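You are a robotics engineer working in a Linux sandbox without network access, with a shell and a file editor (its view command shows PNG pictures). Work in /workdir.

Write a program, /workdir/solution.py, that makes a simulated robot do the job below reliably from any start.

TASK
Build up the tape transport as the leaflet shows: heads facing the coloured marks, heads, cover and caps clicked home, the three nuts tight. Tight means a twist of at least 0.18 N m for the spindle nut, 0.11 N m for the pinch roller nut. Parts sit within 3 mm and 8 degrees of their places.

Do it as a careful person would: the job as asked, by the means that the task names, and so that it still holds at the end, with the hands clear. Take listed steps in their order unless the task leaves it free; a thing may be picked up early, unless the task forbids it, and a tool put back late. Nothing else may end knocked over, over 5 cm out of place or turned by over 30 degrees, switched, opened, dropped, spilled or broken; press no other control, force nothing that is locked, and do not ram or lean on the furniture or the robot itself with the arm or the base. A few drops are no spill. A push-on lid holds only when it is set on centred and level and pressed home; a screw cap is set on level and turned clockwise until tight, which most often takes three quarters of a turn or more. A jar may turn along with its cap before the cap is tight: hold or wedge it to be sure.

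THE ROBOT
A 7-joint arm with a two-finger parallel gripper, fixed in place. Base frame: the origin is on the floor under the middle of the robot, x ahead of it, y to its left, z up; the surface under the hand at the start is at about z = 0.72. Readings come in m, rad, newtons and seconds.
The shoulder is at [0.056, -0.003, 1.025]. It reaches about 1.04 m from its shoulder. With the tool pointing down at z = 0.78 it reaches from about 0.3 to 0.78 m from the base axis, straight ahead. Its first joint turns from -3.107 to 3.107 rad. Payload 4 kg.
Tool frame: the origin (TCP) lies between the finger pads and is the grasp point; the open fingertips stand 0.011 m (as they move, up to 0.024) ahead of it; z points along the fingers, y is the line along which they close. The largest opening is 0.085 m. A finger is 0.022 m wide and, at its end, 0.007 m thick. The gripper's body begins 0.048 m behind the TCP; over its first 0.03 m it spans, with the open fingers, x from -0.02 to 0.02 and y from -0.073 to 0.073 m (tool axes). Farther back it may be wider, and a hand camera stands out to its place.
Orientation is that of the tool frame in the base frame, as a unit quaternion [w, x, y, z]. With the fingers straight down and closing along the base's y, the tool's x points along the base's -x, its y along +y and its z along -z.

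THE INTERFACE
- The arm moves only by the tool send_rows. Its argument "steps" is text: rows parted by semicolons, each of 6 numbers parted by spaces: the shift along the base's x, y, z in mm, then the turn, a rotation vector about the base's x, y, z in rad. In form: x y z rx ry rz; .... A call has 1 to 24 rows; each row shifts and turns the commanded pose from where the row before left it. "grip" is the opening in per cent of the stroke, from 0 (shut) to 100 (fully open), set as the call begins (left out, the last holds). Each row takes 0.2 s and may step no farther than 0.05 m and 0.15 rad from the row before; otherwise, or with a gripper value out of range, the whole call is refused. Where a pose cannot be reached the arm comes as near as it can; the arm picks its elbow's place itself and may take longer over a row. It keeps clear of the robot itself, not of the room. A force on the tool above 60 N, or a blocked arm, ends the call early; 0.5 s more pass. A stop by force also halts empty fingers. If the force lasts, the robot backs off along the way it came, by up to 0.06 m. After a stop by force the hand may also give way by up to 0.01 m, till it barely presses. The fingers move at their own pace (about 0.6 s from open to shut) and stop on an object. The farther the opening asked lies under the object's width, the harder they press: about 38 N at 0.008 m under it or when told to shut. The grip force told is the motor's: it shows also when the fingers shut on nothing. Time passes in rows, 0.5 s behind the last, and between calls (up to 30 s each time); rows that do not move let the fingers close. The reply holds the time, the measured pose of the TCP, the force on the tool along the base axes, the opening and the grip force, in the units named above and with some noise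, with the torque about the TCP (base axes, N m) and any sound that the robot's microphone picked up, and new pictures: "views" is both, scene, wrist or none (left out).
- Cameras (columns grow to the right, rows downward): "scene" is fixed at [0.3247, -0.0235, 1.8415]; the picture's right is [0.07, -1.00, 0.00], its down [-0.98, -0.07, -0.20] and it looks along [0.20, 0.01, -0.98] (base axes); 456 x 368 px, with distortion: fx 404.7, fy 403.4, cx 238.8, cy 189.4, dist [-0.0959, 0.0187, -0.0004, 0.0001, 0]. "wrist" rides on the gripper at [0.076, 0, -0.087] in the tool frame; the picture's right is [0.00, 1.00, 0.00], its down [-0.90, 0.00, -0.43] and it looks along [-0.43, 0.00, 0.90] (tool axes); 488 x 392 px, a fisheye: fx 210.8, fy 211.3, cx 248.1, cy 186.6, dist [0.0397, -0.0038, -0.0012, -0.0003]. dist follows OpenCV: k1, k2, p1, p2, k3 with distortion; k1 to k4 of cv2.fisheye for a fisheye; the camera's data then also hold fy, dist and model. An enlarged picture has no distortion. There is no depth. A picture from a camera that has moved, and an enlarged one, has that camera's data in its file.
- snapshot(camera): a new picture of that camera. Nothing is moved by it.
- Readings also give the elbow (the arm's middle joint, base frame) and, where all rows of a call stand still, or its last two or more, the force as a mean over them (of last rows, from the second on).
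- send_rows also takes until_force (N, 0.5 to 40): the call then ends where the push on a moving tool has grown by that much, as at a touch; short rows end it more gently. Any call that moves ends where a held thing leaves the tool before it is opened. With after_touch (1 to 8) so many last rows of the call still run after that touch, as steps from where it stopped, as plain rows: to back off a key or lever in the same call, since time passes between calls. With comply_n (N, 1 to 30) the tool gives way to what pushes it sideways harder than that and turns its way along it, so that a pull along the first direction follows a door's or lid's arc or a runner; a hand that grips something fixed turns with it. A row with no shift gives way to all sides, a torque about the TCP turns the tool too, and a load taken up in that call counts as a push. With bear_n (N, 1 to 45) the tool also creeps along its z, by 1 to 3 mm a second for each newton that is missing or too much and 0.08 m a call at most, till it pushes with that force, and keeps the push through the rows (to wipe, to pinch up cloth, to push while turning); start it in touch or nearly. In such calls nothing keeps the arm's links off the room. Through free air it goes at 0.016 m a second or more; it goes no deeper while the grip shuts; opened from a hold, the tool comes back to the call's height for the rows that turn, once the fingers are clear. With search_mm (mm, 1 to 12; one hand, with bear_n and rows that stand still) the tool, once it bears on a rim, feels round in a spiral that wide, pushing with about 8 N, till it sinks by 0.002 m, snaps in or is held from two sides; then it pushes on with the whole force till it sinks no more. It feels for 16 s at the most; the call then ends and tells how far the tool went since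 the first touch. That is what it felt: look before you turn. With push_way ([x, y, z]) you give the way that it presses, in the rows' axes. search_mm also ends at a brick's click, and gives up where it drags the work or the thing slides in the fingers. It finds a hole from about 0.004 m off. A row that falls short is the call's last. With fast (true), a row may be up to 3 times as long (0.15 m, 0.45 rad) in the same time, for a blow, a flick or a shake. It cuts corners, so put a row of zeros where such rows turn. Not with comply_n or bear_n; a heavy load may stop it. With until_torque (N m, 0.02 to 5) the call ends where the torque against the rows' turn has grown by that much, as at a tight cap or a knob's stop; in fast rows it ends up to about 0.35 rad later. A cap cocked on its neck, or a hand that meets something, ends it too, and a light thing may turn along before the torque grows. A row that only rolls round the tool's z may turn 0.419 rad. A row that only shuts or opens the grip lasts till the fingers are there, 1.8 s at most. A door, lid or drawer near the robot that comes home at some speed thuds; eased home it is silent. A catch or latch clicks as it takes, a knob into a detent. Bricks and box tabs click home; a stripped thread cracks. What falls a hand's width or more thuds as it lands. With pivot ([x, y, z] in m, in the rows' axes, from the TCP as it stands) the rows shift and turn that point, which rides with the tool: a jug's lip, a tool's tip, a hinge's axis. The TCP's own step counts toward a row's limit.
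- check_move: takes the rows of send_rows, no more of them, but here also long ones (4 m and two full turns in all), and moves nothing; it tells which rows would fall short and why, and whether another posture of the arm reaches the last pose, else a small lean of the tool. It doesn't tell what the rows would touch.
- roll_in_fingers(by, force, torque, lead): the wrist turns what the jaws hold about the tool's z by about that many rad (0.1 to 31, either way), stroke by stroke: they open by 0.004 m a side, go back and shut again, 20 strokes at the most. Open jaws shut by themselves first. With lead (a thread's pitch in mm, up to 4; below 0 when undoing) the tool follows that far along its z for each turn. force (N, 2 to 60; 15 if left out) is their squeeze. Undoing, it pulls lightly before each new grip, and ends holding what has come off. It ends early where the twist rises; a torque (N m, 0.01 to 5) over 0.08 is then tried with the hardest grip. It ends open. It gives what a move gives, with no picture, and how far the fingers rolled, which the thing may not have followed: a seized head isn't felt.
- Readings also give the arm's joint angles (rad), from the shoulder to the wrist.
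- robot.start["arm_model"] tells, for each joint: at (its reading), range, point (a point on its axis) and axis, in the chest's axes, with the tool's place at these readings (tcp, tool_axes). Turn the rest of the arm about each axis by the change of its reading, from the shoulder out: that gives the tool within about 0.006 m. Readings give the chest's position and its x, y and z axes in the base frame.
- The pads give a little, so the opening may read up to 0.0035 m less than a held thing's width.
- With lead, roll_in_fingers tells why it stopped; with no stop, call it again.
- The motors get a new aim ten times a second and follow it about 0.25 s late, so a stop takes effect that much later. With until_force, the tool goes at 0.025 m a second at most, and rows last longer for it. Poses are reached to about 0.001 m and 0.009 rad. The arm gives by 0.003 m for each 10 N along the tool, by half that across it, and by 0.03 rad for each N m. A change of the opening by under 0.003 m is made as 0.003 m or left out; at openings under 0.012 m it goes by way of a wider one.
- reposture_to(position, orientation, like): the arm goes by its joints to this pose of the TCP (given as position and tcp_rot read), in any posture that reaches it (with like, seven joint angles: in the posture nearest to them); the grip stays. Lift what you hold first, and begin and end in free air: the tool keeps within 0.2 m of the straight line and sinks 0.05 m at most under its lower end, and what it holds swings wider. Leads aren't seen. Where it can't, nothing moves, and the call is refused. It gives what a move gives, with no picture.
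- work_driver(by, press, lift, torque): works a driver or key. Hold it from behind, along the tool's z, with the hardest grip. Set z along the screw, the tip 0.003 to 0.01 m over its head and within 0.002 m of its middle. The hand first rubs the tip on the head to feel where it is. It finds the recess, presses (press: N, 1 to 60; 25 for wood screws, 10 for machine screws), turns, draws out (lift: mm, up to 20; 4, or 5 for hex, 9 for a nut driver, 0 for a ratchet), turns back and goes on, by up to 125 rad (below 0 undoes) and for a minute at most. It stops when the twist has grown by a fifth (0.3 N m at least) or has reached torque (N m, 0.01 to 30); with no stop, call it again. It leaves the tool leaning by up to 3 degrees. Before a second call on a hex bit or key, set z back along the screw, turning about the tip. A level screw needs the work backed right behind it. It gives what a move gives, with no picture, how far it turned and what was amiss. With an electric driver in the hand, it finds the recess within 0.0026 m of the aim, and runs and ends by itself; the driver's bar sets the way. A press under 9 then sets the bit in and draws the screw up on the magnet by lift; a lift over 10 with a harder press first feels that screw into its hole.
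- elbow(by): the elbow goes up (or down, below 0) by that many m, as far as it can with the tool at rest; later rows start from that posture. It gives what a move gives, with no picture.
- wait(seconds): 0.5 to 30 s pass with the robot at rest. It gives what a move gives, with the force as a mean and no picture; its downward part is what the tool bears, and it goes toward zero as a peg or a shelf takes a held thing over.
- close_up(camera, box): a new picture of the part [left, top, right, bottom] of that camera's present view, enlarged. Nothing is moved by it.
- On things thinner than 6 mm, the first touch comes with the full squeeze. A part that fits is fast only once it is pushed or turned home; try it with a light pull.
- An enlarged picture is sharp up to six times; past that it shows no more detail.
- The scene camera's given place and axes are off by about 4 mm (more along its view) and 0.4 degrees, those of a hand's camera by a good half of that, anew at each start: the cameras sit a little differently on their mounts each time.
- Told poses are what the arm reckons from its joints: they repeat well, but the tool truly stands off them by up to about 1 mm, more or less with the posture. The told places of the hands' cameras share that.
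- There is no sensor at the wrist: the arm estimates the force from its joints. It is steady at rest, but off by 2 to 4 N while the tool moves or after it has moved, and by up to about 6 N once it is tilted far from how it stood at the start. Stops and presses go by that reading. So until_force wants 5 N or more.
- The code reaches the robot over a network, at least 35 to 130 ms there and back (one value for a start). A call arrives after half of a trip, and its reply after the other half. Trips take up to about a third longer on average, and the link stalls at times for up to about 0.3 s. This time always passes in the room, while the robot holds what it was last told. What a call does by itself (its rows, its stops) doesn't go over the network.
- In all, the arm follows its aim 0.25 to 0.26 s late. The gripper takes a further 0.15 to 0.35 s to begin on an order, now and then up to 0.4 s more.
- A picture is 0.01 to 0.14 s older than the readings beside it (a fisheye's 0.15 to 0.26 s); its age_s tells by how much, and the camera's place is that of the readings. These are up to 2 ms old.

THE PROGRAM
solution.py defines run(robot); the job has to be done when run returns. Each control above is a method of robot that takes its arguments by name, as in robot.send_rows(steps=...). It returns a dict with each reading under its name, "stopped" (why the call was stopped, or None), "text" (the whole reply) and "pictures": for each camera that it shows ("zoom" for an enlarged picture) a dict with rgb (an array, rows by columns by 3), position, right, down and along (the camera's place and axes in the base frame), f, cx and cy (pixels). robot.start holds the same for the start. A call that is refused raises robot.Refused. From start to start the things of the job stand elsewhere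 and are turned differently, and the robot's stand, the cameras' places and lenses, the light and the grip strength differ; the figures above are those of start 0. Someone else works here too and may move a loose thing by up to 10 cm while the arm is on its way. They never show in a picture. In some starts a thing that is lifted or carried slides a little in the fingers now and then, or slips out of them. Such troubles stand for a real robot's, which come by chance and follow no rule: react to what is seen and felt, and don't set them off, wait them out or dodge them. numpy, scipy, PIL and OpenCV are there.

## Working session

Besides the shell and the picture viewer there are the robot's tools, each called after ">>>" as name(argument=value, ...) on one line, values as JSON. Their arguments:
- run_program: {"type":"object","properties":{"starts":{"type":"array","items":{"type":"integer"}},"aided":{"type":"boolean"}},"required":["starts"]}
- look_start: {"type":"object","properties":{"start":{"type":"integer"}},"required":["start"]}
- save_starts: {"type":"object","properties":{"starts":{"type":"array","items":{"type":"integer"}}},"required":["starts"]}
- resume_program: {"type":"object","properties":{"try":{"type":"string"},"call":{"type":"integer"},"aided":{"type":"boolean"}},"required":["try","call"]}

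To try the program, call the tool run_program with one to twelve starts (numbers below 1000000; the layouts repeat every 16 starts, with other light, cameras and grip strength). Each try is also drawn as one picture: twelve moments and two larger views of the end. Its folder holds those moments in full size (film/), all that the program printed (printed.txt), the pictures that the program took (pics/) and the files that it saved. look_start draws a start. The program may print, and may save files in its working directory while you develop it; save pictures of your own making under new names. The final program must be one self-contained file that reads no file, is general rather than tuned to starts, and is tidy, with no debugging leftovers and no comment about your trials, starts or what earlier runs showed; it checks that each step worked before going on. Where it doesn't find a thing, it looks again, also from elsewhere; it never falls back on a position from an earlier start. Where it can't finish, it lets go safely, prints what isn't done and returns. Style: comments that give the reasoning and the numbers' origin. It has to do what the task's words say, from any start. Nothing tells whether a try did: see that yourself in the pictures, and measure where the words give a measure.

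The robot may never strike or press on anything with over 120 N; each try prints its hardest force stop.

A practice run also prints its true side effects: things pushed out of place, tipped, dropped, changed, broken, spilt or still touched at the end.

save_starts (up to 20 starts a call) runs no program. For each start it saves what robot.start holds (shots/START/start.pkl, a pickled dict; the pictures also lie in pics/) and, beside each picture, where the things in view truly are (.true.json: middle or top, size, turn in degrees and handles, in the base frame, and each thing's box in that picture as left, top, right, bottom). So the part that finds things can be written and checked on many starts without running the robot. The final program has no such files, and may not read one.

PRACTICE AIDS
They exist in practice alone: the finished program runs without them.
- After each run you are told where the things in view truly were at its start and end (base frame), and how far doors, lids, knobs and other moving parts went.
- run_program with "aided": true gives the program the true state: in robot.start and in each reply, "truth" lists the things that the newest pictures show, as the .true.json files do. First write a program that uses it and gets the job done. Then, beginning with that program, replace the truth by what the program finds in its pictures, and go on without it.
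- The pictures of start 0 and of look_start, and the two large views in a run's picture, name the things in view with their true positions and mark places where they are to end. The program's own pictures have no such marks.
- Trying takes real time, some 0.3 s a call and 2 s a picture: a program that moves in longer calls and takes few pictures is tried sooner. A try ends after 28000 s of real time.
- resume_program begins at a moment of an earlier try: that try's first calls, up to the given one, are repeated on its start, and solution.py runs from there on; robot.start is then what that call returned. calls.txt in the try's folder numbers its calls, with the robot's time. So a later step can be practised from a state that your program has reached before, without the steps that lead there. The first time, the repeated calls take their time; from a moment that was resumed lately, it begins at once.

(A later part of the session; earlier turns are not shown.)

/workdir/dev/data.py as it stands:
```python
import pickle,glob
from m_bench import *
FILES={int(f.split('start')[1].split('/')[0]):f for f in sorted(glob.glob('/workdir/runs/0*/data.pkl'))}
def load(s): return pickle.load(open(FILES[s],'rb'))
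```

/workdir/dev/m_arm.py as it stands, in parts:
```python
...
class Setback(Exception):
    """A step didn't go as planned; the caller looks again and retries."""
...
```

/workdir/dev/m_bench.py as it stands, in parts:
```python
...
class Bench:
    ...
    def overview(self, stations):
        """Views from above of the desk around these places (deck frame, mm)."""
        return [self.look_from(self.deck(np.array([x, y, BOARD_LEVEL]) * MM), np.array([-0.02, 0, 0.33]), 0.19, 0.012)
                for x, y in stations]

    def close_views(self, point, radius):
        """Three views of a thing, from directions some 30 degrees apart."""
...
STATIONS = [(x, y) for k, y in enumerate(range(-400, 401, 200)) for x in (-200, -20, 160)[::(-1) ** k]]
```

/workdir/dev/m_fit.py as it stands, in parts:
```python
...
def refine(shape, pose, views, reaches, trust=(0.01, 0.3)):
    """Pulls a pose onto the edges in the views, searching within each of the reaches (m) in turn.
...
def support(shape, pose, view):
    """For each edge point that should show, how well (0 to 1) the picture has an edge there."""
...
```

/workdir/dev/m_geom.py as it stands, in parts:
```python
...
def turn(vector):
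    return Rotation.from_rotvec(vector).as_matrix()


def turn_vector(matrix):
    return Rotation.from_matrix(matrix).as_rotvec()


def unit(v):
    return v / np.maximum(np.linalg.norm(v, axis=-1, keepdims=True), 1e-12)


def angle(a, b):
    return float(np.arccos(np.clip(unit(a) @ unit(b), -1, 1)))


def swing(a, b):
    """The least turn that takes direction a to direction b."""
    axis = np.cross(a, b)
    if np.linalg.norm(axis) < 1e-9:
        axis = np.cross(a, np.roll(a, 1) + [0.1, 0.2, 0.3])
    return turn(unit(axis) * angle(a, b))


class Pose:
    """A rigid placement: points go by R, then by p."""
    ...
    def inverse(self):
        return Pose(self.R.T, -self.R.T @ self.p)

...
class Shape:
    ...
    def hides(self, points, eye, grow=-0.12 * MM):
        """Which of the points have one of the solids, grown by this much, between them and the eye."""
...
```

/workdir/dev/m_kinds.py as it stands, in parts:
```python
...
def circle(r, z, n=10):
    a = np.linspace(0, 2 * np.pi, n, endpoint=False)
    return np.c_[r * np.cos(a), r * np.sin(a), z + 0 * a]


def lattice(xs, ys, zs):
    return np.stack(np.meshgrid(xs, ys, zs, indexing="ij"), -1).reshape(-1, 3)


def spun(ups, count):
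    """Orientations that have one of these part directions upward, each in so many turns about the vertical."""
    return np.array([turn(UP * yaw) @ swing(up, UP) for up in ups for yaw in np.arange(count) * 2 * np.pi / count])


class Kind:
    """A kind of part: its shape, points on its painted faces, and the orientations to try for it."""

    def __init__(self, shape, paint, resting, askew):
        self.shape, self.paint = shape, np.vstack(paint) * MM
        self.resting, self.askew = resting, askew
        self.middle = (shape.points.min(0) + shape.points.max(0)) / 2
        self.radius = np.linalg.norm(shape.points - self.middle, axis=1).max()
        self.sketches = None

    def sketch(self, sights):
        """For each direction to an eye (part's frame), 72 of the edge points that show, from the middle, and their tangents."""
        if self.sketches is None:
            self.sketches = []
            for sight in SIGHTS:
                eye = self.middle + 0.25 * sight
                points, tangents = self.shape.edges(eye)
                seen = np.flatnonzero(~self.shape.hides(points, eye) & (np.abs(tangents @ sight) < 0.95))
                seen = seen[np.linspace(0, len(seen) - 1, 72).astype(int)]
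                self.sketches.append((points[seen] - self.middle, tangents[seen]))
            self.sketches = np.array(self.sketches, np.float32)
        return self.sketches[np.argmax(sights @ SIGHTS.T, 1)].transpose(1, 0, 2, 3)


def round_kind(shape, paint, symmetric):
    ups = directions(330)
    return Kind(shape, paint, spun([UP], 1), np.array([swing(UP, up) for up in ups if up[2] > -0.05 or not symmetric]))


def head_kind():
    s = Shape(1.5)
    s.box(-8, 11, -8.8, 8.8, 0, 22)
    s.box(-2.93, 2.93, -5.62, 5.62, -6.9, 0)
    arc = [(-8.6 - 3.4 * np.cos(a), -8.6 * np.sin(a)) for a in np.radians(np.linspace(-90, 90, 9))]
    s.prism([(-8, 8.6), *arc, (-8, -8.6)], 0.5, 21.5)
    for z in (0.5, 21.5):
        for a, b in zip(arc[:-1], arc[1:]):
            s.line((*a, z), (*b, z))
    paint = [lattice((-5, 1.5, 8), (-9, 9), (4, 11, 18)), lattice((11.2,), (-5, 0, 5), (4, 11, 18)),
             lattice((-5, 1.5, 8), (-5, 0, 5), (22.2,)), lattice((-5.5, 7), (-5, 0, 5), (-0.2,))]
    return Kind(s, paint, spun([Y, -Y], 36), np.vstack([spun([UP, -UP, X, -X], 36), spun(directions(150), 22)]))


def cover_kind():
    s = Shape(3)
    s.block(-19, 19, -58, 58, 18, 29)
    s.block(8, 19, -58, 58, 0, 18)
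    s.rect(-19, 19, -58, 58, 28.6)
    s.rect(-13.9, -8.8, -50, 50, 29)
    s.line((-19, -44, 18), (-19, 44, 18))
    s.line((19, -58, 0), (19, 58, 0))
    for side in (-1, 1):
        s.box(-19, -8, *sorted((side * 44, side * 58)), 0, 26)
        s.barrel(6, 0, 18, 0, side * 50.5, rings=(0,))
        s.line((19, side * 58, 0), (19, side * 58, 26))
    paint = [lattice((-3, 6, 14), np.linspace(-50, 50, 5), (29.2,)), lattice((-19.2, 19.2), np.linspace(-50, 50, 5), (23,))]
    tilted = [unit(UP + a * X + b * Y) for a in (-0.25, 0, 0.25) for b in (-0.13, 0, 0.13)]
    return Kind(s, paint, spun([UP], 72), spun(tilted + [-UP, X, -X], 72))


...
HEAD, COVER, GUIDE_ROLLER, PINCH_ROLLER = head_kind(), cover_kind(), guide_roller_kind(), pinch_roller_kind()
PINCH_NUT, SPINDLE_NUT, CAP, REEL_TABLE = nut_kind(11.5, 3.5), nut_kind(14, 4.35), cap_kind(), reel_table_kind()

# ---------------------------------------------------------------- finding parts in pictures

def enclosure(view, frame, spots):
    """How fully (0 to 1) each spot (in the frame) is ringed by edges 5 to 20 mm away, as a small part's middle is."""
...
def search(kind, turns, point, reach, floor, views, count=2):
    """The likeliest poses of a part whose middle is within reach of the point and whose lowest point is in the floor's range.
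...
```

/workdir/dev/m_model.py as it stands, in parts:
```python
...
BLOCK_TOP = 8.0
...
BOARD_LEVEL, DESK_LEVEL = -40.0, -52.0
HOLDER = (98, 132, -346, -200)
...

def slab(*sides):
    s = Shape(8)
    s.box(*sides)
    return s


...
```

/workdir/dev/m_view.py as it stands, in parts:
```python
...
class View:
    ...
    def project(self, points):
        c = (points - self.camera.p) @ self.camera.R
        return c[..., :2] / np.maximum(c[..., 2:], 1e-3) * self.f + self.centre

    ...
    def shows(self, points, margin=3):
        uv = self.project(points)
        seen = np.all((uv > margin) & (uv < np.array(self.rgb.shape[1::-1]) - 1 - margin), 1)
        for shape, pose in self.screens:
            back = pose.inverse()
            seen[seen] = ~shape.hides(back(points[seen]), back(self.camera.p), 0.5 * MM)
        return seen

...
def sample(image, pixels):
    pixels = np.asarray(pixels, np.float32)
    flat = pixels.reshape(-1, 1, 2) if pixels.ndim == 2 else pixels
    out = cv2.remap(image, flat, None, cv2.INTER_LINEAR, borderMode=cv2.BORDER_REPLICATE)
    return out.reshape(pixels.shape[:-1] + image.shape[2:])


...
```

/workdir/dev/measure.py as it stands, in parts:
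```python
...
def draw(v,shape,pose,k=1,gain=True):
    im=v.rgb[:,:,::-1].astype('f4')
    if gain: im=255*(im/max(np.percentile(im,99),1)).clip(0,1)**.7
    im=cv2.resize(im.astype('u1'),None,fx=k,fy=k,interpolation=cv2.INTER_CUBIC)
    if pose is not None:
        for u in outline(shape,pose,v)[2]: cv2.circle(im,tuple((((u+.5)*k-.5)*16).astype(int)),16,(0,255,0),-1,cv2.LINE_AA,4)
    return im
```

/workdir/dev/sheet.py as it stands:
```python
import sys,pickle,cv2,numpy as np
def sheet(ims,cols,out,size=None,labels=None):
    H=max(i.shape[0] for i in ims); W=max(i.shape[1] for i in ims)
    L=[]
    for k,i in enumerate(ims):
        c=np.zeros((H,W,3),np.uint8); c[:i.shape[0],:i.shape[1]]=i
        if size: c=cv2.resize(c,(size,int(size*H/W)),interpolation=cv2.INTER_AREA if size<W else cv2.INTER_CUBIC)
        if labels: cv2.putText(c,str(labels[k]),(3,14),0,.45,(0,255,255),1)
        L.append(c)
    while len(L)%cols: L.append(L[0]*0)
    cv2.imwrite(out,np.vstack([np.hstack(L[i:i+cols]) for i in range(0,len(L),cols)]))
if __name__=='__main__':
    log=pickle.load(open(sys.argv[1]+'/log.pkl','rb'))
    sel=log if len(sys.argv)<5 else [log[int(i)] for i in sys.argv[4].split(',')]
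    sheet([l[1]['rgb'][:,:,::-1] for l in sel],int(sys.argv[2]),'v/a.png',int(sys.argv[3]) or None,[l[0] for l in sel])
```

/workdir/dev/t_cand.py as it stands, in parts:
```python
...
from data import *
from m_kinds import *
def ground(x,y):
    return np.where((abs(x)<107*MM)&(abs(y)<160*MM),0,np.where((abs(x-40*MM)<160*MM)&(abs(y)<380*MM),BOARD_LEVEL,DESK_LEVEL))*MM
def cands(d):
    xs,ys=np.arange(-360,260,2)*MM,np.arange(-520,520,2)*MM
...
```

```bash
cd /workdir/dev; python - <<'E'
s=open('m_kinds.py').read()
i=s.index("# ---------------------------------------------------------------- finding parts")
find=s[i:]; s=s[:i].rstrip()+"\n"
s+='''
# Each part's kind and tone against the deck's plate, as logs: red over green, yellow over blue, brightness.
LOOKS = {"erase head": (HEAD, (0.85, 0.65, -0.1)), "record head": (HEAD, (0.28, 1.3, 0.0)),
         "play head": (HEAD, (-0.36, 0.38, -0.15)), "head cover": (COVER, (0.15, 0.22, -0.55)),
         "pinch roller": (PINCH_ROLLER, (0.2, 0.25, -0.9)), "guide roller": (GUIDE_ROLLER, (0.09, 0.18, 0.4)),
         "pinch roller nut": (PINCH_NUT, (0.32, 1.05, -0.1)), "roller cap": (CAP, (-0.3, -0.65, -0.05)),
         "reel table": (REEL_TABLE, (0.1, 0.17, -0.9)), "spindle nut": (SPINDLE_NUT, (0.24, 0.34, -0.75))}


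class Part:
    def __init__(self, name, pose, score=0.0):
        self.name, self.kind, self.pose, self.score = name, LOOKS[name][0], pose, score
        self.inspected = self.fitted = False

    @property
    def middle(self):
        return self.pose(self.kind.middle)
'''
open('m_kinds.py','w').write(s)
open('m_find.py','w').write("from m_kinds import *\n\n\n"+find+'''

def tones(rgb, white):
    c = np.log(rgb / white + 0.05)
    return np.stack([c[..., 0] - c[..., 1], (c[..., 0] + c[..., 1]) / 2 - c[..., 2], c.mean(-1)], -1)


def likeness(name, pose, views, white):
    """How well (0 to 1) the painted faces have this part's colour. Glare pales level faces, so the richest samples count."""
    kind, tone = LOOKS[name]
    samples = []
    for view in views:
        points = pose(kind.paint[~kind.shape.hides(kind.paint, pose.inverse()(view.camera.p))])
        points = points[view.shows(points)]
        if len(points):
            samples.append(tones(sample(view.rgb, view.project(points)), white))
    if not samples:
        return 0.0
    samples = np.vstack(samples)
    rich = np.linalg.norm(samples[:, :2], axis=1)
    seen = np.r_[np.median(samples[rich >= np.percentile(rich, 65), :2], 0), np.percentile(samples[:, 2], 75)]
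    return 1 / (1 + np.sum(((seen - tone) / [0.35, 0.65, 1.2]) ** 2) ** 2)


def evidence(kind, pose, views):
    """The length of outline (mm a view) that the pictures bear out beyond chance, and the share of it."""
    found = np.concatenate([support(kind.shape, pose, view) for view in views])
    return np.sum(found - 0.25) * kind.shape.step / len(views), found.sum() / max(len(found), 20)


class Finder:
    """Keeps the bench's list of loose parts true to what the hand's camera sees."""

    def __init__(self, bench):
        self.bench = bench

    def floor(self, point, radius):
        """The lowest and highest level that a part lying about here can rest on; a cord adds some millimetres."""
        deck = self.bench.deck
        around = deck.inverse()(point) + np.vstack([circle(radius, 0), circle(radius / 2, 0)])
        levels = ground(around[:, 0], around[:, 1]) + deck.p[2]
        return levels.min() - MM, levels.max() + 4 * MM

    def identify(self, point, views, names, reach=0.009):
        """The best of the named parts about this point, scored by its edges and its colour, or None."""
        best = None
        for kind in dict.fromkeys(LOOKS[name][0] for name in names):
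            floor, fits = self.floor(point, kind.radius + reach), []
            reaches = np.geomspace(max(2.5 * MM, kind.radius / 8), 0.7 * MM, 9 if kind is COVER else 6)
            for turns, favour in ((kind.resting, 1.1), (kind.askew, 1.0)):
                for _, pose in search(kind, turns, point, reach, floor, views, 3):
                    pose = refine(kind.shape, pose, views, reaches, (0.004, 0.15))
                    length, share = evidence(kind, pose, views)
                    fits.append((length * favour, share, pose))
            length, share, pose = max(fits, key=lambda fit: fit[0])
            for name in (name for name in names if LOOKS[name][0] is kind):
                like = likeness(name, pose, views, self.bench.white)
                if share > 0.33 and like > 0.15 and (best is None or length * like > best[0]):
                    best = length * like, Part(name, pose, share * np.sqrt(like))
        return best and best[1]

    def showing(self, views, point, radius):
        """The nearest views that show most of what lies round a point."""
        ring = point + circle(radius, 0.004, 8)
        views = sorted(views, key=lambda view: np.linalg.norm(view.camera.p - point))
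        return [view for view in views if view.shows(ring).sum() >= 6][:4]

    def suspects(self, views):
        """Places in these views where a small part seems to lie, the likeliest first."""
        deck = self.bench.deck
        x, y = np.meshgrid(np.arange(-370, 260, 2) * MM, np.arange(-540, 450, 2) * MM, indexing="ij")
        spots = np.dstack([x, y, ground(x, y) + 10 * MM])
        coarse, total, weights = deck(spots[::3, ::3]), 0, 0.3
        for view in views:
            seen = view.shows(coarse.reshape(-1, 3) + UP * 0.006, 20).reshape(coarse.shape[:2])
            seen &= unit(view.camera.p - coarse)[..., 2] > 0.7
            weight = cv2.resize(cv2.erode(seen.astype(np.float32), np.ones((3, 3))), x.shape[::-1])
            total, weights = total + weight * enclosure(view, deck, spots), weights + weight
        ringed = cv2.GaussianBlur(total / weights, (0, 0), 1.5)
        peaks = (ringed == cv2.dilate(ringed, np.ones((15, 15)))) & (ringed > 0.22)
        return deck(spots[peaks][np.argsort(-ringed[peaks])])

    def cover_suspects(self, views):
        """The cover is too long to be ringed by edges, so its outline is slid over everything, tile by tile."""
        found = []
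        for x, y, _ in lattice(np.arange(-300, 201, 100), np.arange(-400, 401, 100), 0) * MM:
            point = self.bench.deck(np.array([x, y, ground(x, y) + 0.015]))
            if near := self.showing(views, point, 0.05):
                found += search(COVER, np.vstack([COVER.resting, COVER.askew[-216::2]]), point, 0.052,
                                self.floor(point, 0.07), near, 1)
        return [pose(COVER.middle) for _, pose in sorted(found, key=lambda fit: -fit[0])[:3]]

    def take_stock(self, views, names):
        """Adds what these views show of the named parts to the list; returns the places that stay unexplained."""
        parts, doubtful = self.bench.parts, []
        small = [name for name in names if name != "head cover"]
        places = [(point, ["head cover"]) for point in self.cover_suspects(views)] if "head cover" in names else []
        places += [(point, small) for point in self.suspects(views)[:28] if small]
        for point, choice in places:
            near = self.showing(views, point, 0.02)
            if not near or any(part.kind.shape.gap(part.pose.inverse()(point[None]), np.zeros(1)) < 3 * MM for part in parts):
                continue
            part = self.identify(point, near, choice, 0.014 if choice is not small else 0.009)
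            if part and part.score > 0.4:
                parts.append(part)
            else:
                doubtful.append((part.score if part else 0, point))
        return [point for _, point in sorted(doubtful, key=lambda place: -place[0])]
''')
s=open('m_model.py').read()
s=s.replace('''def slab(''','''def ground(x, y):
    """The level of the plate, the board or the desk at these places (deck frame, m)."""
    def within(x0, x1, y0, y1):
        return (x > x0 * MM) & (x < x1 * MM) & (y > y0 * MM) & (y < y1 * MM)

    return MM * np.select([within(-76, -36, -36, 80), within(-106, 106, -160, 160), within(*HOLDER), within(-120, 200, -380, 380)],
                          [BLOCK_TOP, 0, BOARD_LEVEL + 10, BOARD_LEVEL], DESK_LEVEL)


def slab(''')
open('m_model.py','w').write(s)
E
cat > t_find.py <<'E'
import sys,time
from data import *
from m_find import *
class B: pass
def mk(d):
    b=B(); b.deck=Pose(turn(UP*turn_vector(d['deck'].R)[2]),d['deck'].p); b.parts=[]
    pl=d['deck'](np.array([[x,y,1] for x in (-10,0,10,60,80) for y in (-20,0,20)])*MM)
    b.white=np.median(np.vstack([sample(v.rgb,v.project(pl))[v.shows(pl)] for v in d['ov'] if v.shows(pl).any()]),0); return b
if __name__=='__main__':
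  for s in list(FILES)[int(sys.argv[1])::2]:
    d=load(s); t0=time.time(); b=mk(d); f=Finder(b)
    doubt=f.take_stock(d['ov'],list(LOOKS)); msg=[]; used=set(); sc=[]
    for tr,_ in d['close']:
        e=[np.linalg.norm(p.middle-tr['centre']) for p in b.parts]; i=int(np.argmin(e))
        if e[i]>.025: msg.append(f"MISS {tr['name']} doubt#{[k for k,p in enumerate(doubt) if np.linalg.norm(p-tr['centre'])<.02]}"); continue
        used.add(i); sc.append(b.parts[i].score)
        if b.parts[i].name!=tr['name']: msg.append(f"{tr['name']}->{b.parts[i].name} {b.parts[i].score:.2f}")
        elif e[i]>.006: msg.append(f"{tr['name']} off {e[i]*1000:.0f}")
    for i,p in enumerate(b.parts):
        if i not in used: msg.append(f"FALSE {p.name} {p.score:.2f} {(b.deck.inverse()(p.middle)*1000).round()}")
    print(s,f'{time.time()-t0:.0f}s min {min(sc):.2f} doubt {len(doubt)}',msg)
E
export OMP_NUM_THREADS=1 OPENBLAS_NUM_THREADS=1; python t_find.py 0 & python t_find.py 1; wait
```

```text
0 49s min 0.42 doubt 13 ['play head off 10', 'spindle nut->guide roller 0.54', 'spindle nut->guide roller 0.51', 'FALSE spindle nut 0.55 [-97.  48.  11.]', 'FALSE guide roller 0.44 [-96.  21.  13.]', 'FALSE roller cap 0.52 [ -63. -530.  -41.]']
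11 49s min 0.44 doubt 12 ['FALSE head cover 0.61 [145. 288. -28.]', 'FALSE head cover 0.43 [ 29. 178.  -7.]', 'FALSE erase head 0.40 [-90.  50.   3.]', 'FALSE guide roller 0.51 [-89.  21.  14.]', 'FALSE roller cap 0.52 [ -65. -488.  -42.]']
7 42s min 0.53 doubt 10 ['erase head off 12', 'head cover off 11', 'spindle nut->guide roller 0.53', 'FALSE spindle nut 0.64 [27.  3. 16.]', 'FALSE guide roller 0.40 [-94.  22.  12.]', 'FALSE roller cap 0.55 [ -64. -531.  -41.]']
18 55s min 0.46 doubt 12 ['spindle nut->guide roller 0.61', 'FALSE guide roller 0.45 [-96.  50.  10.]', 'FALSE reel table 0.42 [-102.   13.  -31.]', 'FALSE reel table 0.46 [-102.   -4.  -31.]', 'FALSE roller cap 0.48 [ -66. -487.  -41.]']
20 43s min 0.53 doubt 12 ['spindle nut->guide roller 0.60', 'FALSE spindle nut 0.64 [27. -3. 15.]', 'FALSE reel table 0.46 [-103.  -18.  -26.]', 'FALSE roller cap 0.51 [ -64. -529.  -41.]']
25 52s min 0.49 doubt 13 ['spindle nut->guide roller 0.49', 'FALSE guide roller 0.42 [-96.  50.   9.]', 'FALSE guide roller 0.49 [-95.  21.  12.]', 'FALSE roller cap 0.47 [ -65. -530.  -41.]']
29 48s min 0.41 doubt 12 ['spindle nut->guide roller 0.52', 'FALSE spindle nut 0.67 [27. -3. 15.]', 'FALSE reel table 0.40 [-101.   44.  -18.]', 'FALSE guide roller 0.42 [-88.  21.  13.]', 'FALSE pinch roller 0.49 [-91.  -9. -14.]', 'FALSE roller cap 0.49 [ -64. -530.  -41.]']
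1 52s min 0.44 doubt 14 ['FALSE guide roller 0.49 [-95.  21.  13.]', 'FALSE roller cap 0.48 [ -64. -529.  -42.]']
10 40s min 0.48 doubt 10 ['FALSE erase head 0.59 [-88.  56.  -7.]', 'FALSE guide roller 0.50 [-89.  21.  14.]', 'FALSE spindle nut 0.67 [26.  3. 16.]']
14 56s min 0.42 doubt 12 ['spindle nut->guide roller 0.56', 'spindle nut->guide roller 0.53', 'FALSE guide roller 0.44 [-95.  50.  10.]', 'FALSE spindle nut 0.52 [-97.  21.  11.]', 'FALSE roller cap 0.52 [ -63. -531.  -42.]']
8 44s min 0.45 doubt 9 ['spindle nut->guide roller 0.60', 'MISS head cover doubt#[]', 'FALSE head cover 0.42 [ -43. -396.  -23.]', 'FALSE head cover 0.44 [-39. 183.  28.]', 'FALSE spindle nut 0.40 [28. -8. 11.]', 'FALSE spindle nut 0.41 [ 106. -337.  -25.]', 'FALSE guide roller 0.43 [-95.  50.  11.]', 'FALSE guide roller 0.47 [-95.  21.  13.]', 'FALSE roller cap 0.48 [ -64. -530.  -41.]']
19 51s min 0.44 doubt 13 ['spindle nut->guide roller 0.48', 'FALSE pinch roller nut 0.51 [-87.  21.  15.]', 'FALSE reel table 0.43 [-103.   -8.  -27.]']
22 46s min 0.46 doubt 12 ['spindle nut->guide roller 0.51', 'MISS head cover doubt#[]', 'spindle nut->guide roller 0.60', 'FALSE head cover 0.47 [-115.    7.   41.]', 'FALSE guide roller 0.49 [28.  6. 14.]', 'FALSE reel table 0.46 [-103.   -9.  -24.]', 'FALSE roller cap 0.53 [ -63. -529.  -41.]']
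28 48s min 0.43 doubt 13 ['MISS play head doubt#[3]', 'erase head off 10', 'reel table->guide roller 0.46', 'spindle nut->guide roller 0.46', 'FALSE spindle nut 0.43 [28. -9. 11.]', 'FALSE spindle nut 0.41 [-97.  48.  11.]', 'FALSE roller cap 0.44 [ -64. -530.  -41.]']
31 47s min 0.47 doubt 13 ['MISS record head doubt#[]', 'MISS head cover doubt#[]', 'FALSE head cover 0.48 [ -12. -392.  -25.]', 'FALSE guide roller 0.42 [-95.  49.  12.]', 'FALSE guide roller 0.41 [28. -0. 13.]', 'FALSE guide roller 0.46 [-95.  21.  12.]', 'FALSE guide roller 0.41 [-95.  -9.  11.]']
```

```bash
cd /workdir/dev; python - <<'E'
s=open('m_find.py').read()
s=s.replace("[0.35, 0.65, 1.2]","[0.35, 0.65, 1.0]")
s=s.replace('''                if share > 0.33 and like > 0.15 and (best is None or length * like > best[0]):
                    best = length * like, Part(name, pose, share * np.sqrt(like))
''','''                merit = max(length, 0) ** 0.5 * share ** 2 * like
                if share > 0.3 and like > 0.1 and (best is None or merit > best[0]):
                    best = merit, Part(name, pose, share * like ** 0.25)
''')
s=s.replace("def suspects(self, views):","def suspects(self, views, least):").replace("(ringed > 0.22)","(ringed > least)")
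i=s.index("    def cover_suspects")
s=s[:i]+'''    def cover_suspects(self, views, turns):
        """The cover is too long to be ringed by edges, so its outline is slid over everything, tile by tile."""
        found = []
        for x, y, _ in lattice(np.arange(-300, 201, 100), np.arange(-400, 401, 100), 0) * MM:
            point = self.bench.deck(np.array([x, y, ground(x, y) + 0.015]))
            if near := self.showing(views, point, 0.05):
                for match, pose in search(COVER, turns, point, 0.052, self.floor(point, 0.07), near, 1):
                    found.append((match * len(near) / (len(near) + 1), pose(COVER.middle)))
        return [point for _, point in sorted(found, key=lambda fit: -fit[0])[:4]]

    def part_at(self, point):
        for part in self.bench.parts:
            if part.kind.shape.gap(part.pose.inverse()(point[None]), np.zeros(1)) < 3 * MM:
                return part
        return None

    def sweep(self, views, points, names):
        """What of the named parts these views suggest at each of the points that no known part explains."""
        for point in points:
            near = self.showing(views, point, 0.02)
            if near and self.part_at(point) is None:
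                yield point, self.identify(point, near, names, 0.014 if "head cover" in names else 0.009)

    def survey(self, views):
        """Lists the parts on the board and the desk. Their names are first guesses, to be confirmed from close by."""
        deck, parts = self.bench.deck, self.bench.parts
        covers = [part for _, part in self.sweep(views, self.cover_suspects(views, COVER.resting), ["head cover"]) if part]
        parts += sorted(covers, key=lambda part: -part.score)[:1]
        points = [point for point in self.suspects(views, 0.3) if ground(*deck.inverse()(point)[:2]) < 0]
        for point, part in self.sweep(views, points[:15], SMALL):
            parts.append(part or Part("guide roller", Pose(p=point - GUIDE_ROLLER.middle)))
'''
s=s.replace("class Finder:",'''SMALL = [name for name in LOOKS if name != "head cover"]


class Finder:''')
open('m_find.py','w').write(s)
s=open('t_find.py').read()
s=s.replace("doubt=f.take_stock(d['ov'],list(LOOKS))","doubt=[]; f.survey(d['ov'])").replace(" doubt {len(doubt)}","")
open('t_find.py','w').write(s)
E
export OMP_NUM_THREADS=1 OPENBLAS_NUM_THREADS=1; python t_find.py 0 & python t_find.py 1; wait
```

```text
0 27s min 0.42 ['play head off 10', 'FALSE pinch roller nut 0.36 [ 121. -227.  -24.]']
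11 28s min 0.50 ['FALSE spindle nut 0.33 [ 104. -214.  -28.]']
7 25s min 0.54 ['erase head off 12', 'head cover off 11']
18 28s min 0.46 []
20 21s min 0.53 ['spindle nut->guide roller 0.60', 'FALSE spindle nut 0.39 [ 114. -223.  -26.]']
25 27s min 0.54 ['FALSE pinch roller nut 0.33 [ 107. -333.  -21.]']
29 27s min 0.47 ['FALSE pinch roller nut 0.38 [ 107. -219.  -22.]']
1 29s min 0.48 []
10 22s min 0.48 []
14 34s min 0.42 ['FALSE spindle nut 0.38 [  55. -387.  -28.]', 'FALSE erase head 0.33 [  -6. -398.  -42.]']
8 27s min 0.45 ['spindle nut->guide roller 0.60', 'FALSE spindle nut 0.37 [ 106. -214.  -26.]']
19 27s min 0.44 ['FALSE record head 0.37 [ 113. -214.  -29.]']
22 24s min 0.48 ['FALSE pinch roller nut 0.36 [ 108. -218.  -21.]']
28 27s min 0.42 ['play head->spindle nut 0.42', 'erase head off 10', 'reel table->guide roller 0.46', 'FALSE pinch roller nut 0.35 [ 121. -228.  -25.]']
31 28s min 0.45 ['MISS head cover doubt#[]', 'FALSE head cover 0.36 [-44. 150.  11.]', 'FALSE pinch roller nut 0.34 [ 107. -219.  -22.]', 'FALSE pinch roller nut 0.34 [ 107. -332.  -19.]']
```

```bash
cd /workdir/dev; cat > t_cov.py <<'E'
from t_find import *
import m_find
for s in FILES:
    d=load(s); b=mk(d); f=Finder(b); tr=[t for t,_ in d['close'] if 'cover' in t['name']][0]; found=[]; t0=time.time()
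    for x, y, _ in lattice(np.arange(-300, 201, 100), np.arange(-400, 401, 100), 0) * MM:
        point = b.deck(np.array([x, y, ground(x, y) + 0.015]))
        if near := f.showing(d['ov'], point, 0.05):
            for m, pose in search(COVER, COVER.resting, point, 0.052, f.floor(point, 0.07), near, 1):
                found.append((m * len(near) / (len(near) + 1), pose,len(near)))
    found.sort(key=lambda f:-f[0])
    print(s,round(time.time()-t0),[(round(float(m),2),n,round(1000*np.linalg.norm(p(COVER.middle)-tr['centre'])),round(likeness('head cover',p,f.showing(d['ov'],p.p,.05),b.white),1)) for m,p,n in found[:5]])
E
python t_cov.py | sed 's/np.float64//g'
```

```text
1 3 [(0.39, 4, 6, (1.0)), (0.34, 4, 8, (1.0)), (0.33, 3, 201, 0.0), (0.3, 3, 780, (1.0)), (0.29, 3, 377, 0.0)]
0 3 [(0.38, 3, 4, (1.0)), (0.34, 3, 237, 0.0), (0.29, 2, 826, (1.0)), (0.28, 2, 809, (0.4)), (0.28, 2, 551, 0.0)]
10 2 [(0.34, 4, 5, (1.0)), (0.33, 2, 8, (1.0)), (0.31, 2, 705, (1.0)), (0.31, 2, 4, (1.0)), (0.31, 2, 441, 0.0)]
11 2 [(0.39, 3, 9, (1.0)), (0.31, 3, 725, (1.0)), (0.31, 2, 736, (1.0)), (0.29, 2, 35, (1.0)), (0.29, 2, 722, (1.0))]
14 3 [(0.4, 3, 1, (1.0)), (0.33, 2, 2, (1.0)), (0.31, 3, 420, 0.0), (0.31, 3, 9, (1.0)), (0.3, 3, 695, (1.0))]
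7 2 [(0.33, 2, 3, (1.0)), (0.31, 2, 748, (1.0)), (0.3, 3, 459, 0.0), (0.29, 2, 719, (0.5)), (0.28, 3, 345, 0.0)]
8 2 [(0.38, 4, 0, (1.0)), (0.36, 3, 14, (1.0)), (0.3, 2, 264, 0.0), (0.3, 2, 784, (0.0)), (0.3, 3, 360, 0.0)]
18 3 [(0.39, 4, 5, (1.0)), (0.3, 2, 147, (0.9)), (0.29, 4, 340, 0.0), (0.28, 4, 317, (1.0)), (0.28, 3, 713, (1.0))]
19 3 [(0.36, 3, 10, (1.0)), (0.33, 2, 808, (1.0)), (0.33, 3, 253, 0.0), (0.32, 3, 532, 0.0), (0.3, 3, 348, 0.0)]
20 2 [(0.32, 2, 9, (1.0)), (0.32, 2, 677, (0.0)), (0.32, 4, 7, (1.0)), (0.3, 2, 422, 0.0), (0.28, 3, 373, (1.0))]
22 2 [(0.32, 2, 8, (1.0)), (0.31, 2, 6, (1.0)), (0.31, 2, 682, (0.0)), (0.3, 3, 671, (1.0)), (0.27, 3, 395, (1.0))]
25 3 [(0.32, 2, 8, (1.0)), (0.31, 2, 767, (1.0)), (0.29, 2, 776, (0.0)), (0.28, 2, 754, (1.0)), (0.28, 3, 237, 0.0)]
28 2 [(0.35, 2, 4, (1.0)), (0.32, 3, 252, 0.0), (0.29, 3, 484, 0.0), (0.29, 2, 287, 0.0), (0.29, 2, 754, (0.0))]
29 2 [(0.34, 3, 7, (1.0)), (0.31, 2, 694, (0.0)), (0.3, 3, 7, (1.0)), (0.3, 2, 433, 0.0), (0.3, 3, 422, (0.9))]
31 2 [(0.33, 2, 767, (0.0)), (0.31, 2, 300, 0.0), (0.3, 4, 380, 0.0), (0.29, 3, 497, 0.0), (0.28, 2, 765, (1.0))]
```

```bash
cd /workdir/dev; cat > t_cov.py <<'E'
from t_find import *
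for s in list(FILES)[int(sys.argv[1])::2]:
    d=load(s); b=mk(d); f=Finder(b); tr=[t for t,_ in d['close'] if 'cover' in t['name']][0]; found=[]; t0=time.time()
    for x, y, _ in lattice(np.arange(-300, 201, 100), np.arange(-400, 401, 100), 0) * MM:
        point = b.deck(np.array([x, y, ground(x, y) + 0.015]))
        if near := f.showing(d['ov'], point, 0.05):
            for m, pose in search(COVER, COVER.resting, point, 0.052, f.floor(point, 0.07), near, 2):
              if m>.2 and (nr:=f.showing(d['ov'],pose.p,.05)):
                pose=refine(COVER.shape,pose,nr,np.geomspace(8,1.5,6)*MM,(.006,.15)); L,sh=evidence(COVER,pose,nr)
                found.append((L*len(nr)/(len(nr)+1)*likeness('head cover',pose,nr,b.white), pose,len(nr)))
    found.sort(key=lambda f:-f[0])
    print(s,round(time.time()-t0),[(round(float(m)),n,round(1000*np.linalg.norm(p(COVER.middle)-tr['centre']))) for m,p,n in found[:5]])
E
export OMP_NUM_THREADS=1 OPENBLAS_NUM_THREADS=1; python t_cov.py 0 & python t_cov.py 1; wait
```

```text
0 6 [(83, 2, 118), (69, 4, 8), (63, 4, 272), (57, 2, 812), (46, 3, 662)]
11 5 [(253, 3, 2), (222, 4, 2), (115, 3, 33), (87, 2, 593), (70, 4, 625)]
7 5 [(98, 2, 3), (74, 2, 27), (50, 1, 412), (48, 2, 530), (39, 3, 317)]
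18 6 [(136, 3, 4), (76, 3, 432), (41, 3, 342), (36, 3, 5), (32, 3, 598)]
20 5 [(212, 3, 3), (170, 2, 2), (68, 4, 212), (60, 2, 681), (49, 4, 176)]
25 5 [(230, 4, 2), (110, 3, 19), (67, 4, 274), (65, 2, 766), (57, 2, 602)]
29 5 [(139, 2, 2), (72, 2, 9), (70, 2, 16), (67, 2, 26), (64, 2, 490)]
1 6 [(213, 4, 2), (83, 4, 258), (70, 4, 6), (64, 3, 483), (58, 4, 8)]
10 5 [(160, 2, 1), (89, 2, 557), (89, 2, 28), (89, 2, 8), (78, 1, 28)]
14 6 [(195, 2, 5), (191, 2, 4), (186, 2, 5), (184, 2, 4), (55, 3, 231)]
8 5 [(204, 4, 1), (61, 2, 648), (56, 3, 282), (54, 2, 788), (47, 2, 785)]
19 5 [(87, 4, 167), (71, 4, 8), (67, 4, 260), (62, 2, 820), (59, 4, 226)]
22 5 [(202, 3, 2), (196, 3, 2), (72, 3, 5), (72, 3, 4), (56, 2, 551)]
28 5 [(162, 2, 2), (82, 1, 403), (82, 2, 580), (63, 4, 343), (62, 4, 274)]
31 5 [(55, 2, 6), (54, 2, 600), (51, 2, 438), (50, 2, 697), (43, 4, 282)]
```

```bash
cd /workdir/dev; python - <<'E'
s=open('m_find.py').read()
i=s.index("    def cover_suspects")
s=s[:i]+'''    def cover_suspects(self, views, turns):
        """The cover is too long to be ringed by edges, so its outline is slid over everything, tile by tile."""
        found = []
        for x, y, _ in lattice(np.arange(-300, 201, 100), np.arange(-400, 401, 100), 0) * MM:
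            point = self.bench.deck(np.array([x, y, ground(x, y) + 0.015]))
            near = self.showing(views, point, 0.05)
            for match, pose in search(COVER, turns, point, 0.052, self.floor(point, 0.07), near) if near else []:
                if match > 0.2 and (seeing := self.showing(views, pose.p, 0.05)):
                    pose = refine(COVER.shape, pose, seeing, np.geomspace(8, 1.5, 6) * MM, (0.006, 0.15))
                    merit = evidence(COVER, pose, seeing)[0] * likeness("head cover", pose, seeing, self.bench.white)
                    found.append((merit * len(seeing) / (len(seeing) + 1), pose(COVER.middle)))
        return [point for _, point in sorted(found, key=lambda fit: -fit[0])[:4]]

    def part_at(self, point):
        for part in self.bench.parts:
            if part.kind.shape.gap(part.pose.inverse()(point[None]), np.zeros(1)) < 3 * MM:
                return part
        return None

    def sweep(self, views, points, names):
        """For each of the points that no known part explains: the best of the named parts there, or None."""
        found = []
        for point in points:
            near = self.showing(views, point, 0.02)
            if near and self.part_at(point) is None:
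                found.append((point, self.identify(point, near, names, 0.014 if "head cover" in names else 0.009)))
        return found

    def survey(self, views):
        """Lists the parts on the board and the desk. Their names are first guesses, to be confirmed from close by."""
        deck, parts = self.bench.deck, self.bench.parts
        covers = [part for _, part in self.sweep(views, self.cover_suspects(views, COVER.resting), ["head cover"]) if part]
        parts += sorted(covers, key=lambda part: -part.score)[:1]
        points = [point for point in self.suspects(views, 0.3) if ground(*deck.inverse()(point)[:2]) < 0]
        for point, part in self.sweep(views, points[:15], SMALL):
            if part and part.score > 0.4:
                parts.append(part)
            else:
                self.doubtful.append(point)

    def laid_flat(self, part, views):
        """A part that lies nearly flat on one level lies quite flat, which settles what the pictures show least well."""
        kind, pose, deck = part.kind, part.pose, self.bench.deck
        up = max(kind.rests, key=lambda up: up @ pose.R[2])
        points = deck.inverse()(pose(kind.shape.points))
        levels = ground(points[:, 0], points[:, 1])
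        if angle(up, pose.R[2]) > 0.12 or np.ptp(levels) > 0 or abs(points[:, 2].min() - levels[0]) > 2 * MM:
            return pose
        R = swing(pose.R @ up, UP) @ pose.R
        flat = refine(kind.shape, Pose(R, part.middle - R @ kind.middle), views, np.array([1.2, 1, 0.7]) * MM,
                      (0.003, 0.003, 0.003, 1e-4, 1e-4, 0.1))
        return flat if evidence(kind, flat, views)[1] > 0.93 * evidence(kind, pose, views)[1] else pose

    def cords_round(self, part, views):
        """Points of the coloured leads and plugs near a part: those that look vivid in every view that shows them."""
        deck, span = self.bench.deck, np.arange(-1, 1.01, 0.04) * (part.kind.radius + 0.03)
        points = deck(lattice(span, span, np.arange(2, 15, 2) * MM) + np.r_[deck.inverse()(part.middle)[:2], DESK_LEVEL * MM])
        points = points[ground(*deck.inverse()(points).T[:2]) < (DESK_LEVEL + 1) * MM]
        votes, back = np.zeros(len(points)), part.pose.inverse()
        for view in views if len(points) else []:
            seen = view.shows(points) & ~part.kind.shape.hides(back(points), back(view.camera.p), MM)
            red, yellow, _ = tones(sample(view.rgb, view.project(points)), self.bench.white).T
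            # The desk is grey and the board brown, (0.35, 0.5) on these scales.
            votes += seen * np.where(np.hypot(red - 0.2, 0.7 * (yellow - 0.3)) > 0.6, 1, -len(views))
        return points[votes >= 2]

    def inspect(self, point, name):
        """Looks closely at a place where the named part is expected, and lists whatever part really lies there."""
        bench, known = self.bench, self.part_at(point)
        views = bench.close_views(point, LOOKS[name][0].radius)
        if known and not known.fitted:
            bench.parts.remove(known)
        part = self.identify(point, views, [name], 0.014)
        if name in SMALL and (part is None or part.score < 0.55):
            part = self.identify(point, views, SMALL, 0.014)
        if part is None or part.score < 0.43 or self.part_at(part.middle):
            return None
        part.pose, part.inspected = self.laid_flat(part, views), True
        bench.parts.append(part)
        bench.cords = self.cords_round(part, views)
        return part

    def leads(self, name):
        """Places worth a close look for the named part. Each list is drawn up only when the ones before have failed."""
        def loose():
            return [part for part in self.bench.parts if not part.fitted and (part.name in SMALL) == (name in SMALL)]

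        def unexplained(stations):
            views = self.bench.overview(stations)
            if name in SMALL:
                points = self.suspects(views, 0.2)[:32]
            else:
                points = self.cover_suspects(views, np.vstack([COVER.resting, spun(COVER.rests[1:], 48)]))
            found = self.sweep(views, points, [name])
            return [point for point, part in sorted(found, key=lambda f: -f[1].score if f[1] else 0)[:6]]

        for part in sorted(loose(), key=lambda part: (not part.inspected, -part.score)):
            if part.name == name:
                self.last_seen = part.middle
                yield part.middle
            # Moved or dropped, a part is most likely still within a hand's width or two of where it was.
            if self.last_seen is not None:
                x, y, _ = self.bench.deck.inverse()(self.last_seen) / MM
                self.last_seen = None
                yield from unexplained([(x - 70, y - 70), (x + 50, y), (x - 70, y + 70)])
        while self.doubtful and name in SMALL:
            yield self.doubtful.pop(0)
        yield from [part.middle for part in sorted(loose(), key=lambda part: part.score) if not part.inspected]
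        yield from unexplained(STATIONS)
        yield from unexplained([(x - 60, y + 90) for x, y in STATIONS])

    def locate(self, name):
        for point in self.leads(name):
            part = self.inspect(point, name)
            if part and part.name == name:
                return part
        raise Setback(f"the {name} is nowhere in sight")
'''
s=s.replace('''        self.bench = bench

    def floor''','''        self.bench = bench
        self.doubtful = []
        self.last_seen = None

    def floor''')
open('m_find.py','w').write(s)
s=open('m_kinds.py').read()
s=s.replace('''    """A kind of part: its shape, points on its painted faces, and the orientations to try for it."""

    def __init__(self, shape, paint, resting, askew):
        self.shape, self.paint = shape, np.vstack(paint) * MM
''','''    """A kind of part: its shape, points on its painted faces, the directions that can point up when it lies flat,
    and the orientations to try for it in a picture."""

    def __init__(self, shape, paint, rests, resting, askew):
        self.shape, self.paint, self.rests = shape, np.vstack(paint) * MM, rests
''')
s=s.replace("return Kind(shape, paint, spun([UP], 1),","return Kind(shape, paint, [UP, -UP], spun([UP], 1),")
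s=s.replace("return Kind(s, paint, spun([Y, -Y], 36),","return Kind(s, paint, [Y, -Y, -X, -UP], spun([Y, -Y], 36),")
s=s.replace("return Kind(s, paint, spun([UP], 72),","return Kind(s, paint, [UP, -UP, X, -X], spun([UP], 72),")
open('m_kinds.py','w').write(s)
E
cat > t_insp.py <<'E'
from t_find import *
from measure import draw
from sheet import sheet
out=[]
for s in list(FILES)[int(sys.argv[1])::2]:
    d=load(s); b=mk(d); f=Finder(b); msg=[]; t0=time.time(); sc=[]
    for tr,cv in d['close']:
        b.parts=[]; b.close_views=lambda p,r:cv
        p=f.inspect(np.array(tr['centre'])+np.random.randn(3)*.003,tr['name'])
        if p is None: msg.append('NONE '+tr['name']); continue
        sc.append(p.score); e=np.linalg.norm(p.middle-tr['centre'])*1000; tl=np.degrees(angle(p.pose.z,UP)); te=min(abs(tl-tr['tilt']),abs(180-tl-tr['tilt']))
        if p.name!=tr['name'] or e>3.3 or te>1.6 or p.score<.52: msg.append(f"{tr['name']}>{p.name if p.name!=tr['name'] else ''} e{e:.0f} tilt {tl:.0f}/{tr['tilt']} s{p.score:.2f}")
        if len(b.cords) or 'cover' in p.name and tr['tilt']>2:
            im=draw(cv[1],p.kind.shape,p.pose)
            for u in cv[1].project(b.cords): cv2.circle(im,tuple(u.astype(int)),1,(255,255,0),-1)
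            out.append(im)
    print(s,round(time.time()-t0),msg)
sheet(out[:16],8,f'/workdir/v/i{sys.argv[1]}.png',190)
E
export OMP_NUM_THREADS=1 OPENBLAS_NUM_THREADS=1; python t_insp.py 0 & python t_insp.py 1; wait;  python -c "
import cv2,numpy as np; cv2.imwrite('../v/a.png',np.vstack([cv2.imread('../v/i0.png'),cv2.imread('../v/i1.png')]))"
```

```text
0 15 ['record head> e8 tilt 86/90 s0.45', 'NONE erase head', 'reel table> e1 tilt 0/0 s0.49', 'head cover> e3 tilt 86/14 s0.50', 'reel table> e1 tilt 16/18 s0.51']
11 7 ['spindle nut> e1 tilt 28/31 s0.73', 'reel table> e2 tilt 19/17 s0.56']
7 7 ['reel table> e1 tilt 3/0 s0.59']
18 14 ['reel table> e3 tilt 1/0 s0.51', 'reel table> e2 tilt 20/19 s0.51']
20 12 ['reel table> e0 tilt 2/0 s0.51']
25 10 ['reel table> e1 tilt 2/0 s0.54']
29 11 []
1 12 []
10 10 ['guide roller> e1 tilt 12/9 s0.60', 'reel table> e1 tilt 2/0 s0.52']
14 10 []
8 14 []
19 11 ['reel table> e1 tilt 24/24 s0.47', 'head cover> e1 tilt 12/12 s0.49']
22 9 []
28 12 ['reel table> e1 tilt 2/0 s0.50', 'reel table> e1 tilt 24/23 s0.50']
31 11 ['spindle nut> e1 tilt 30/32 s0.74']
```

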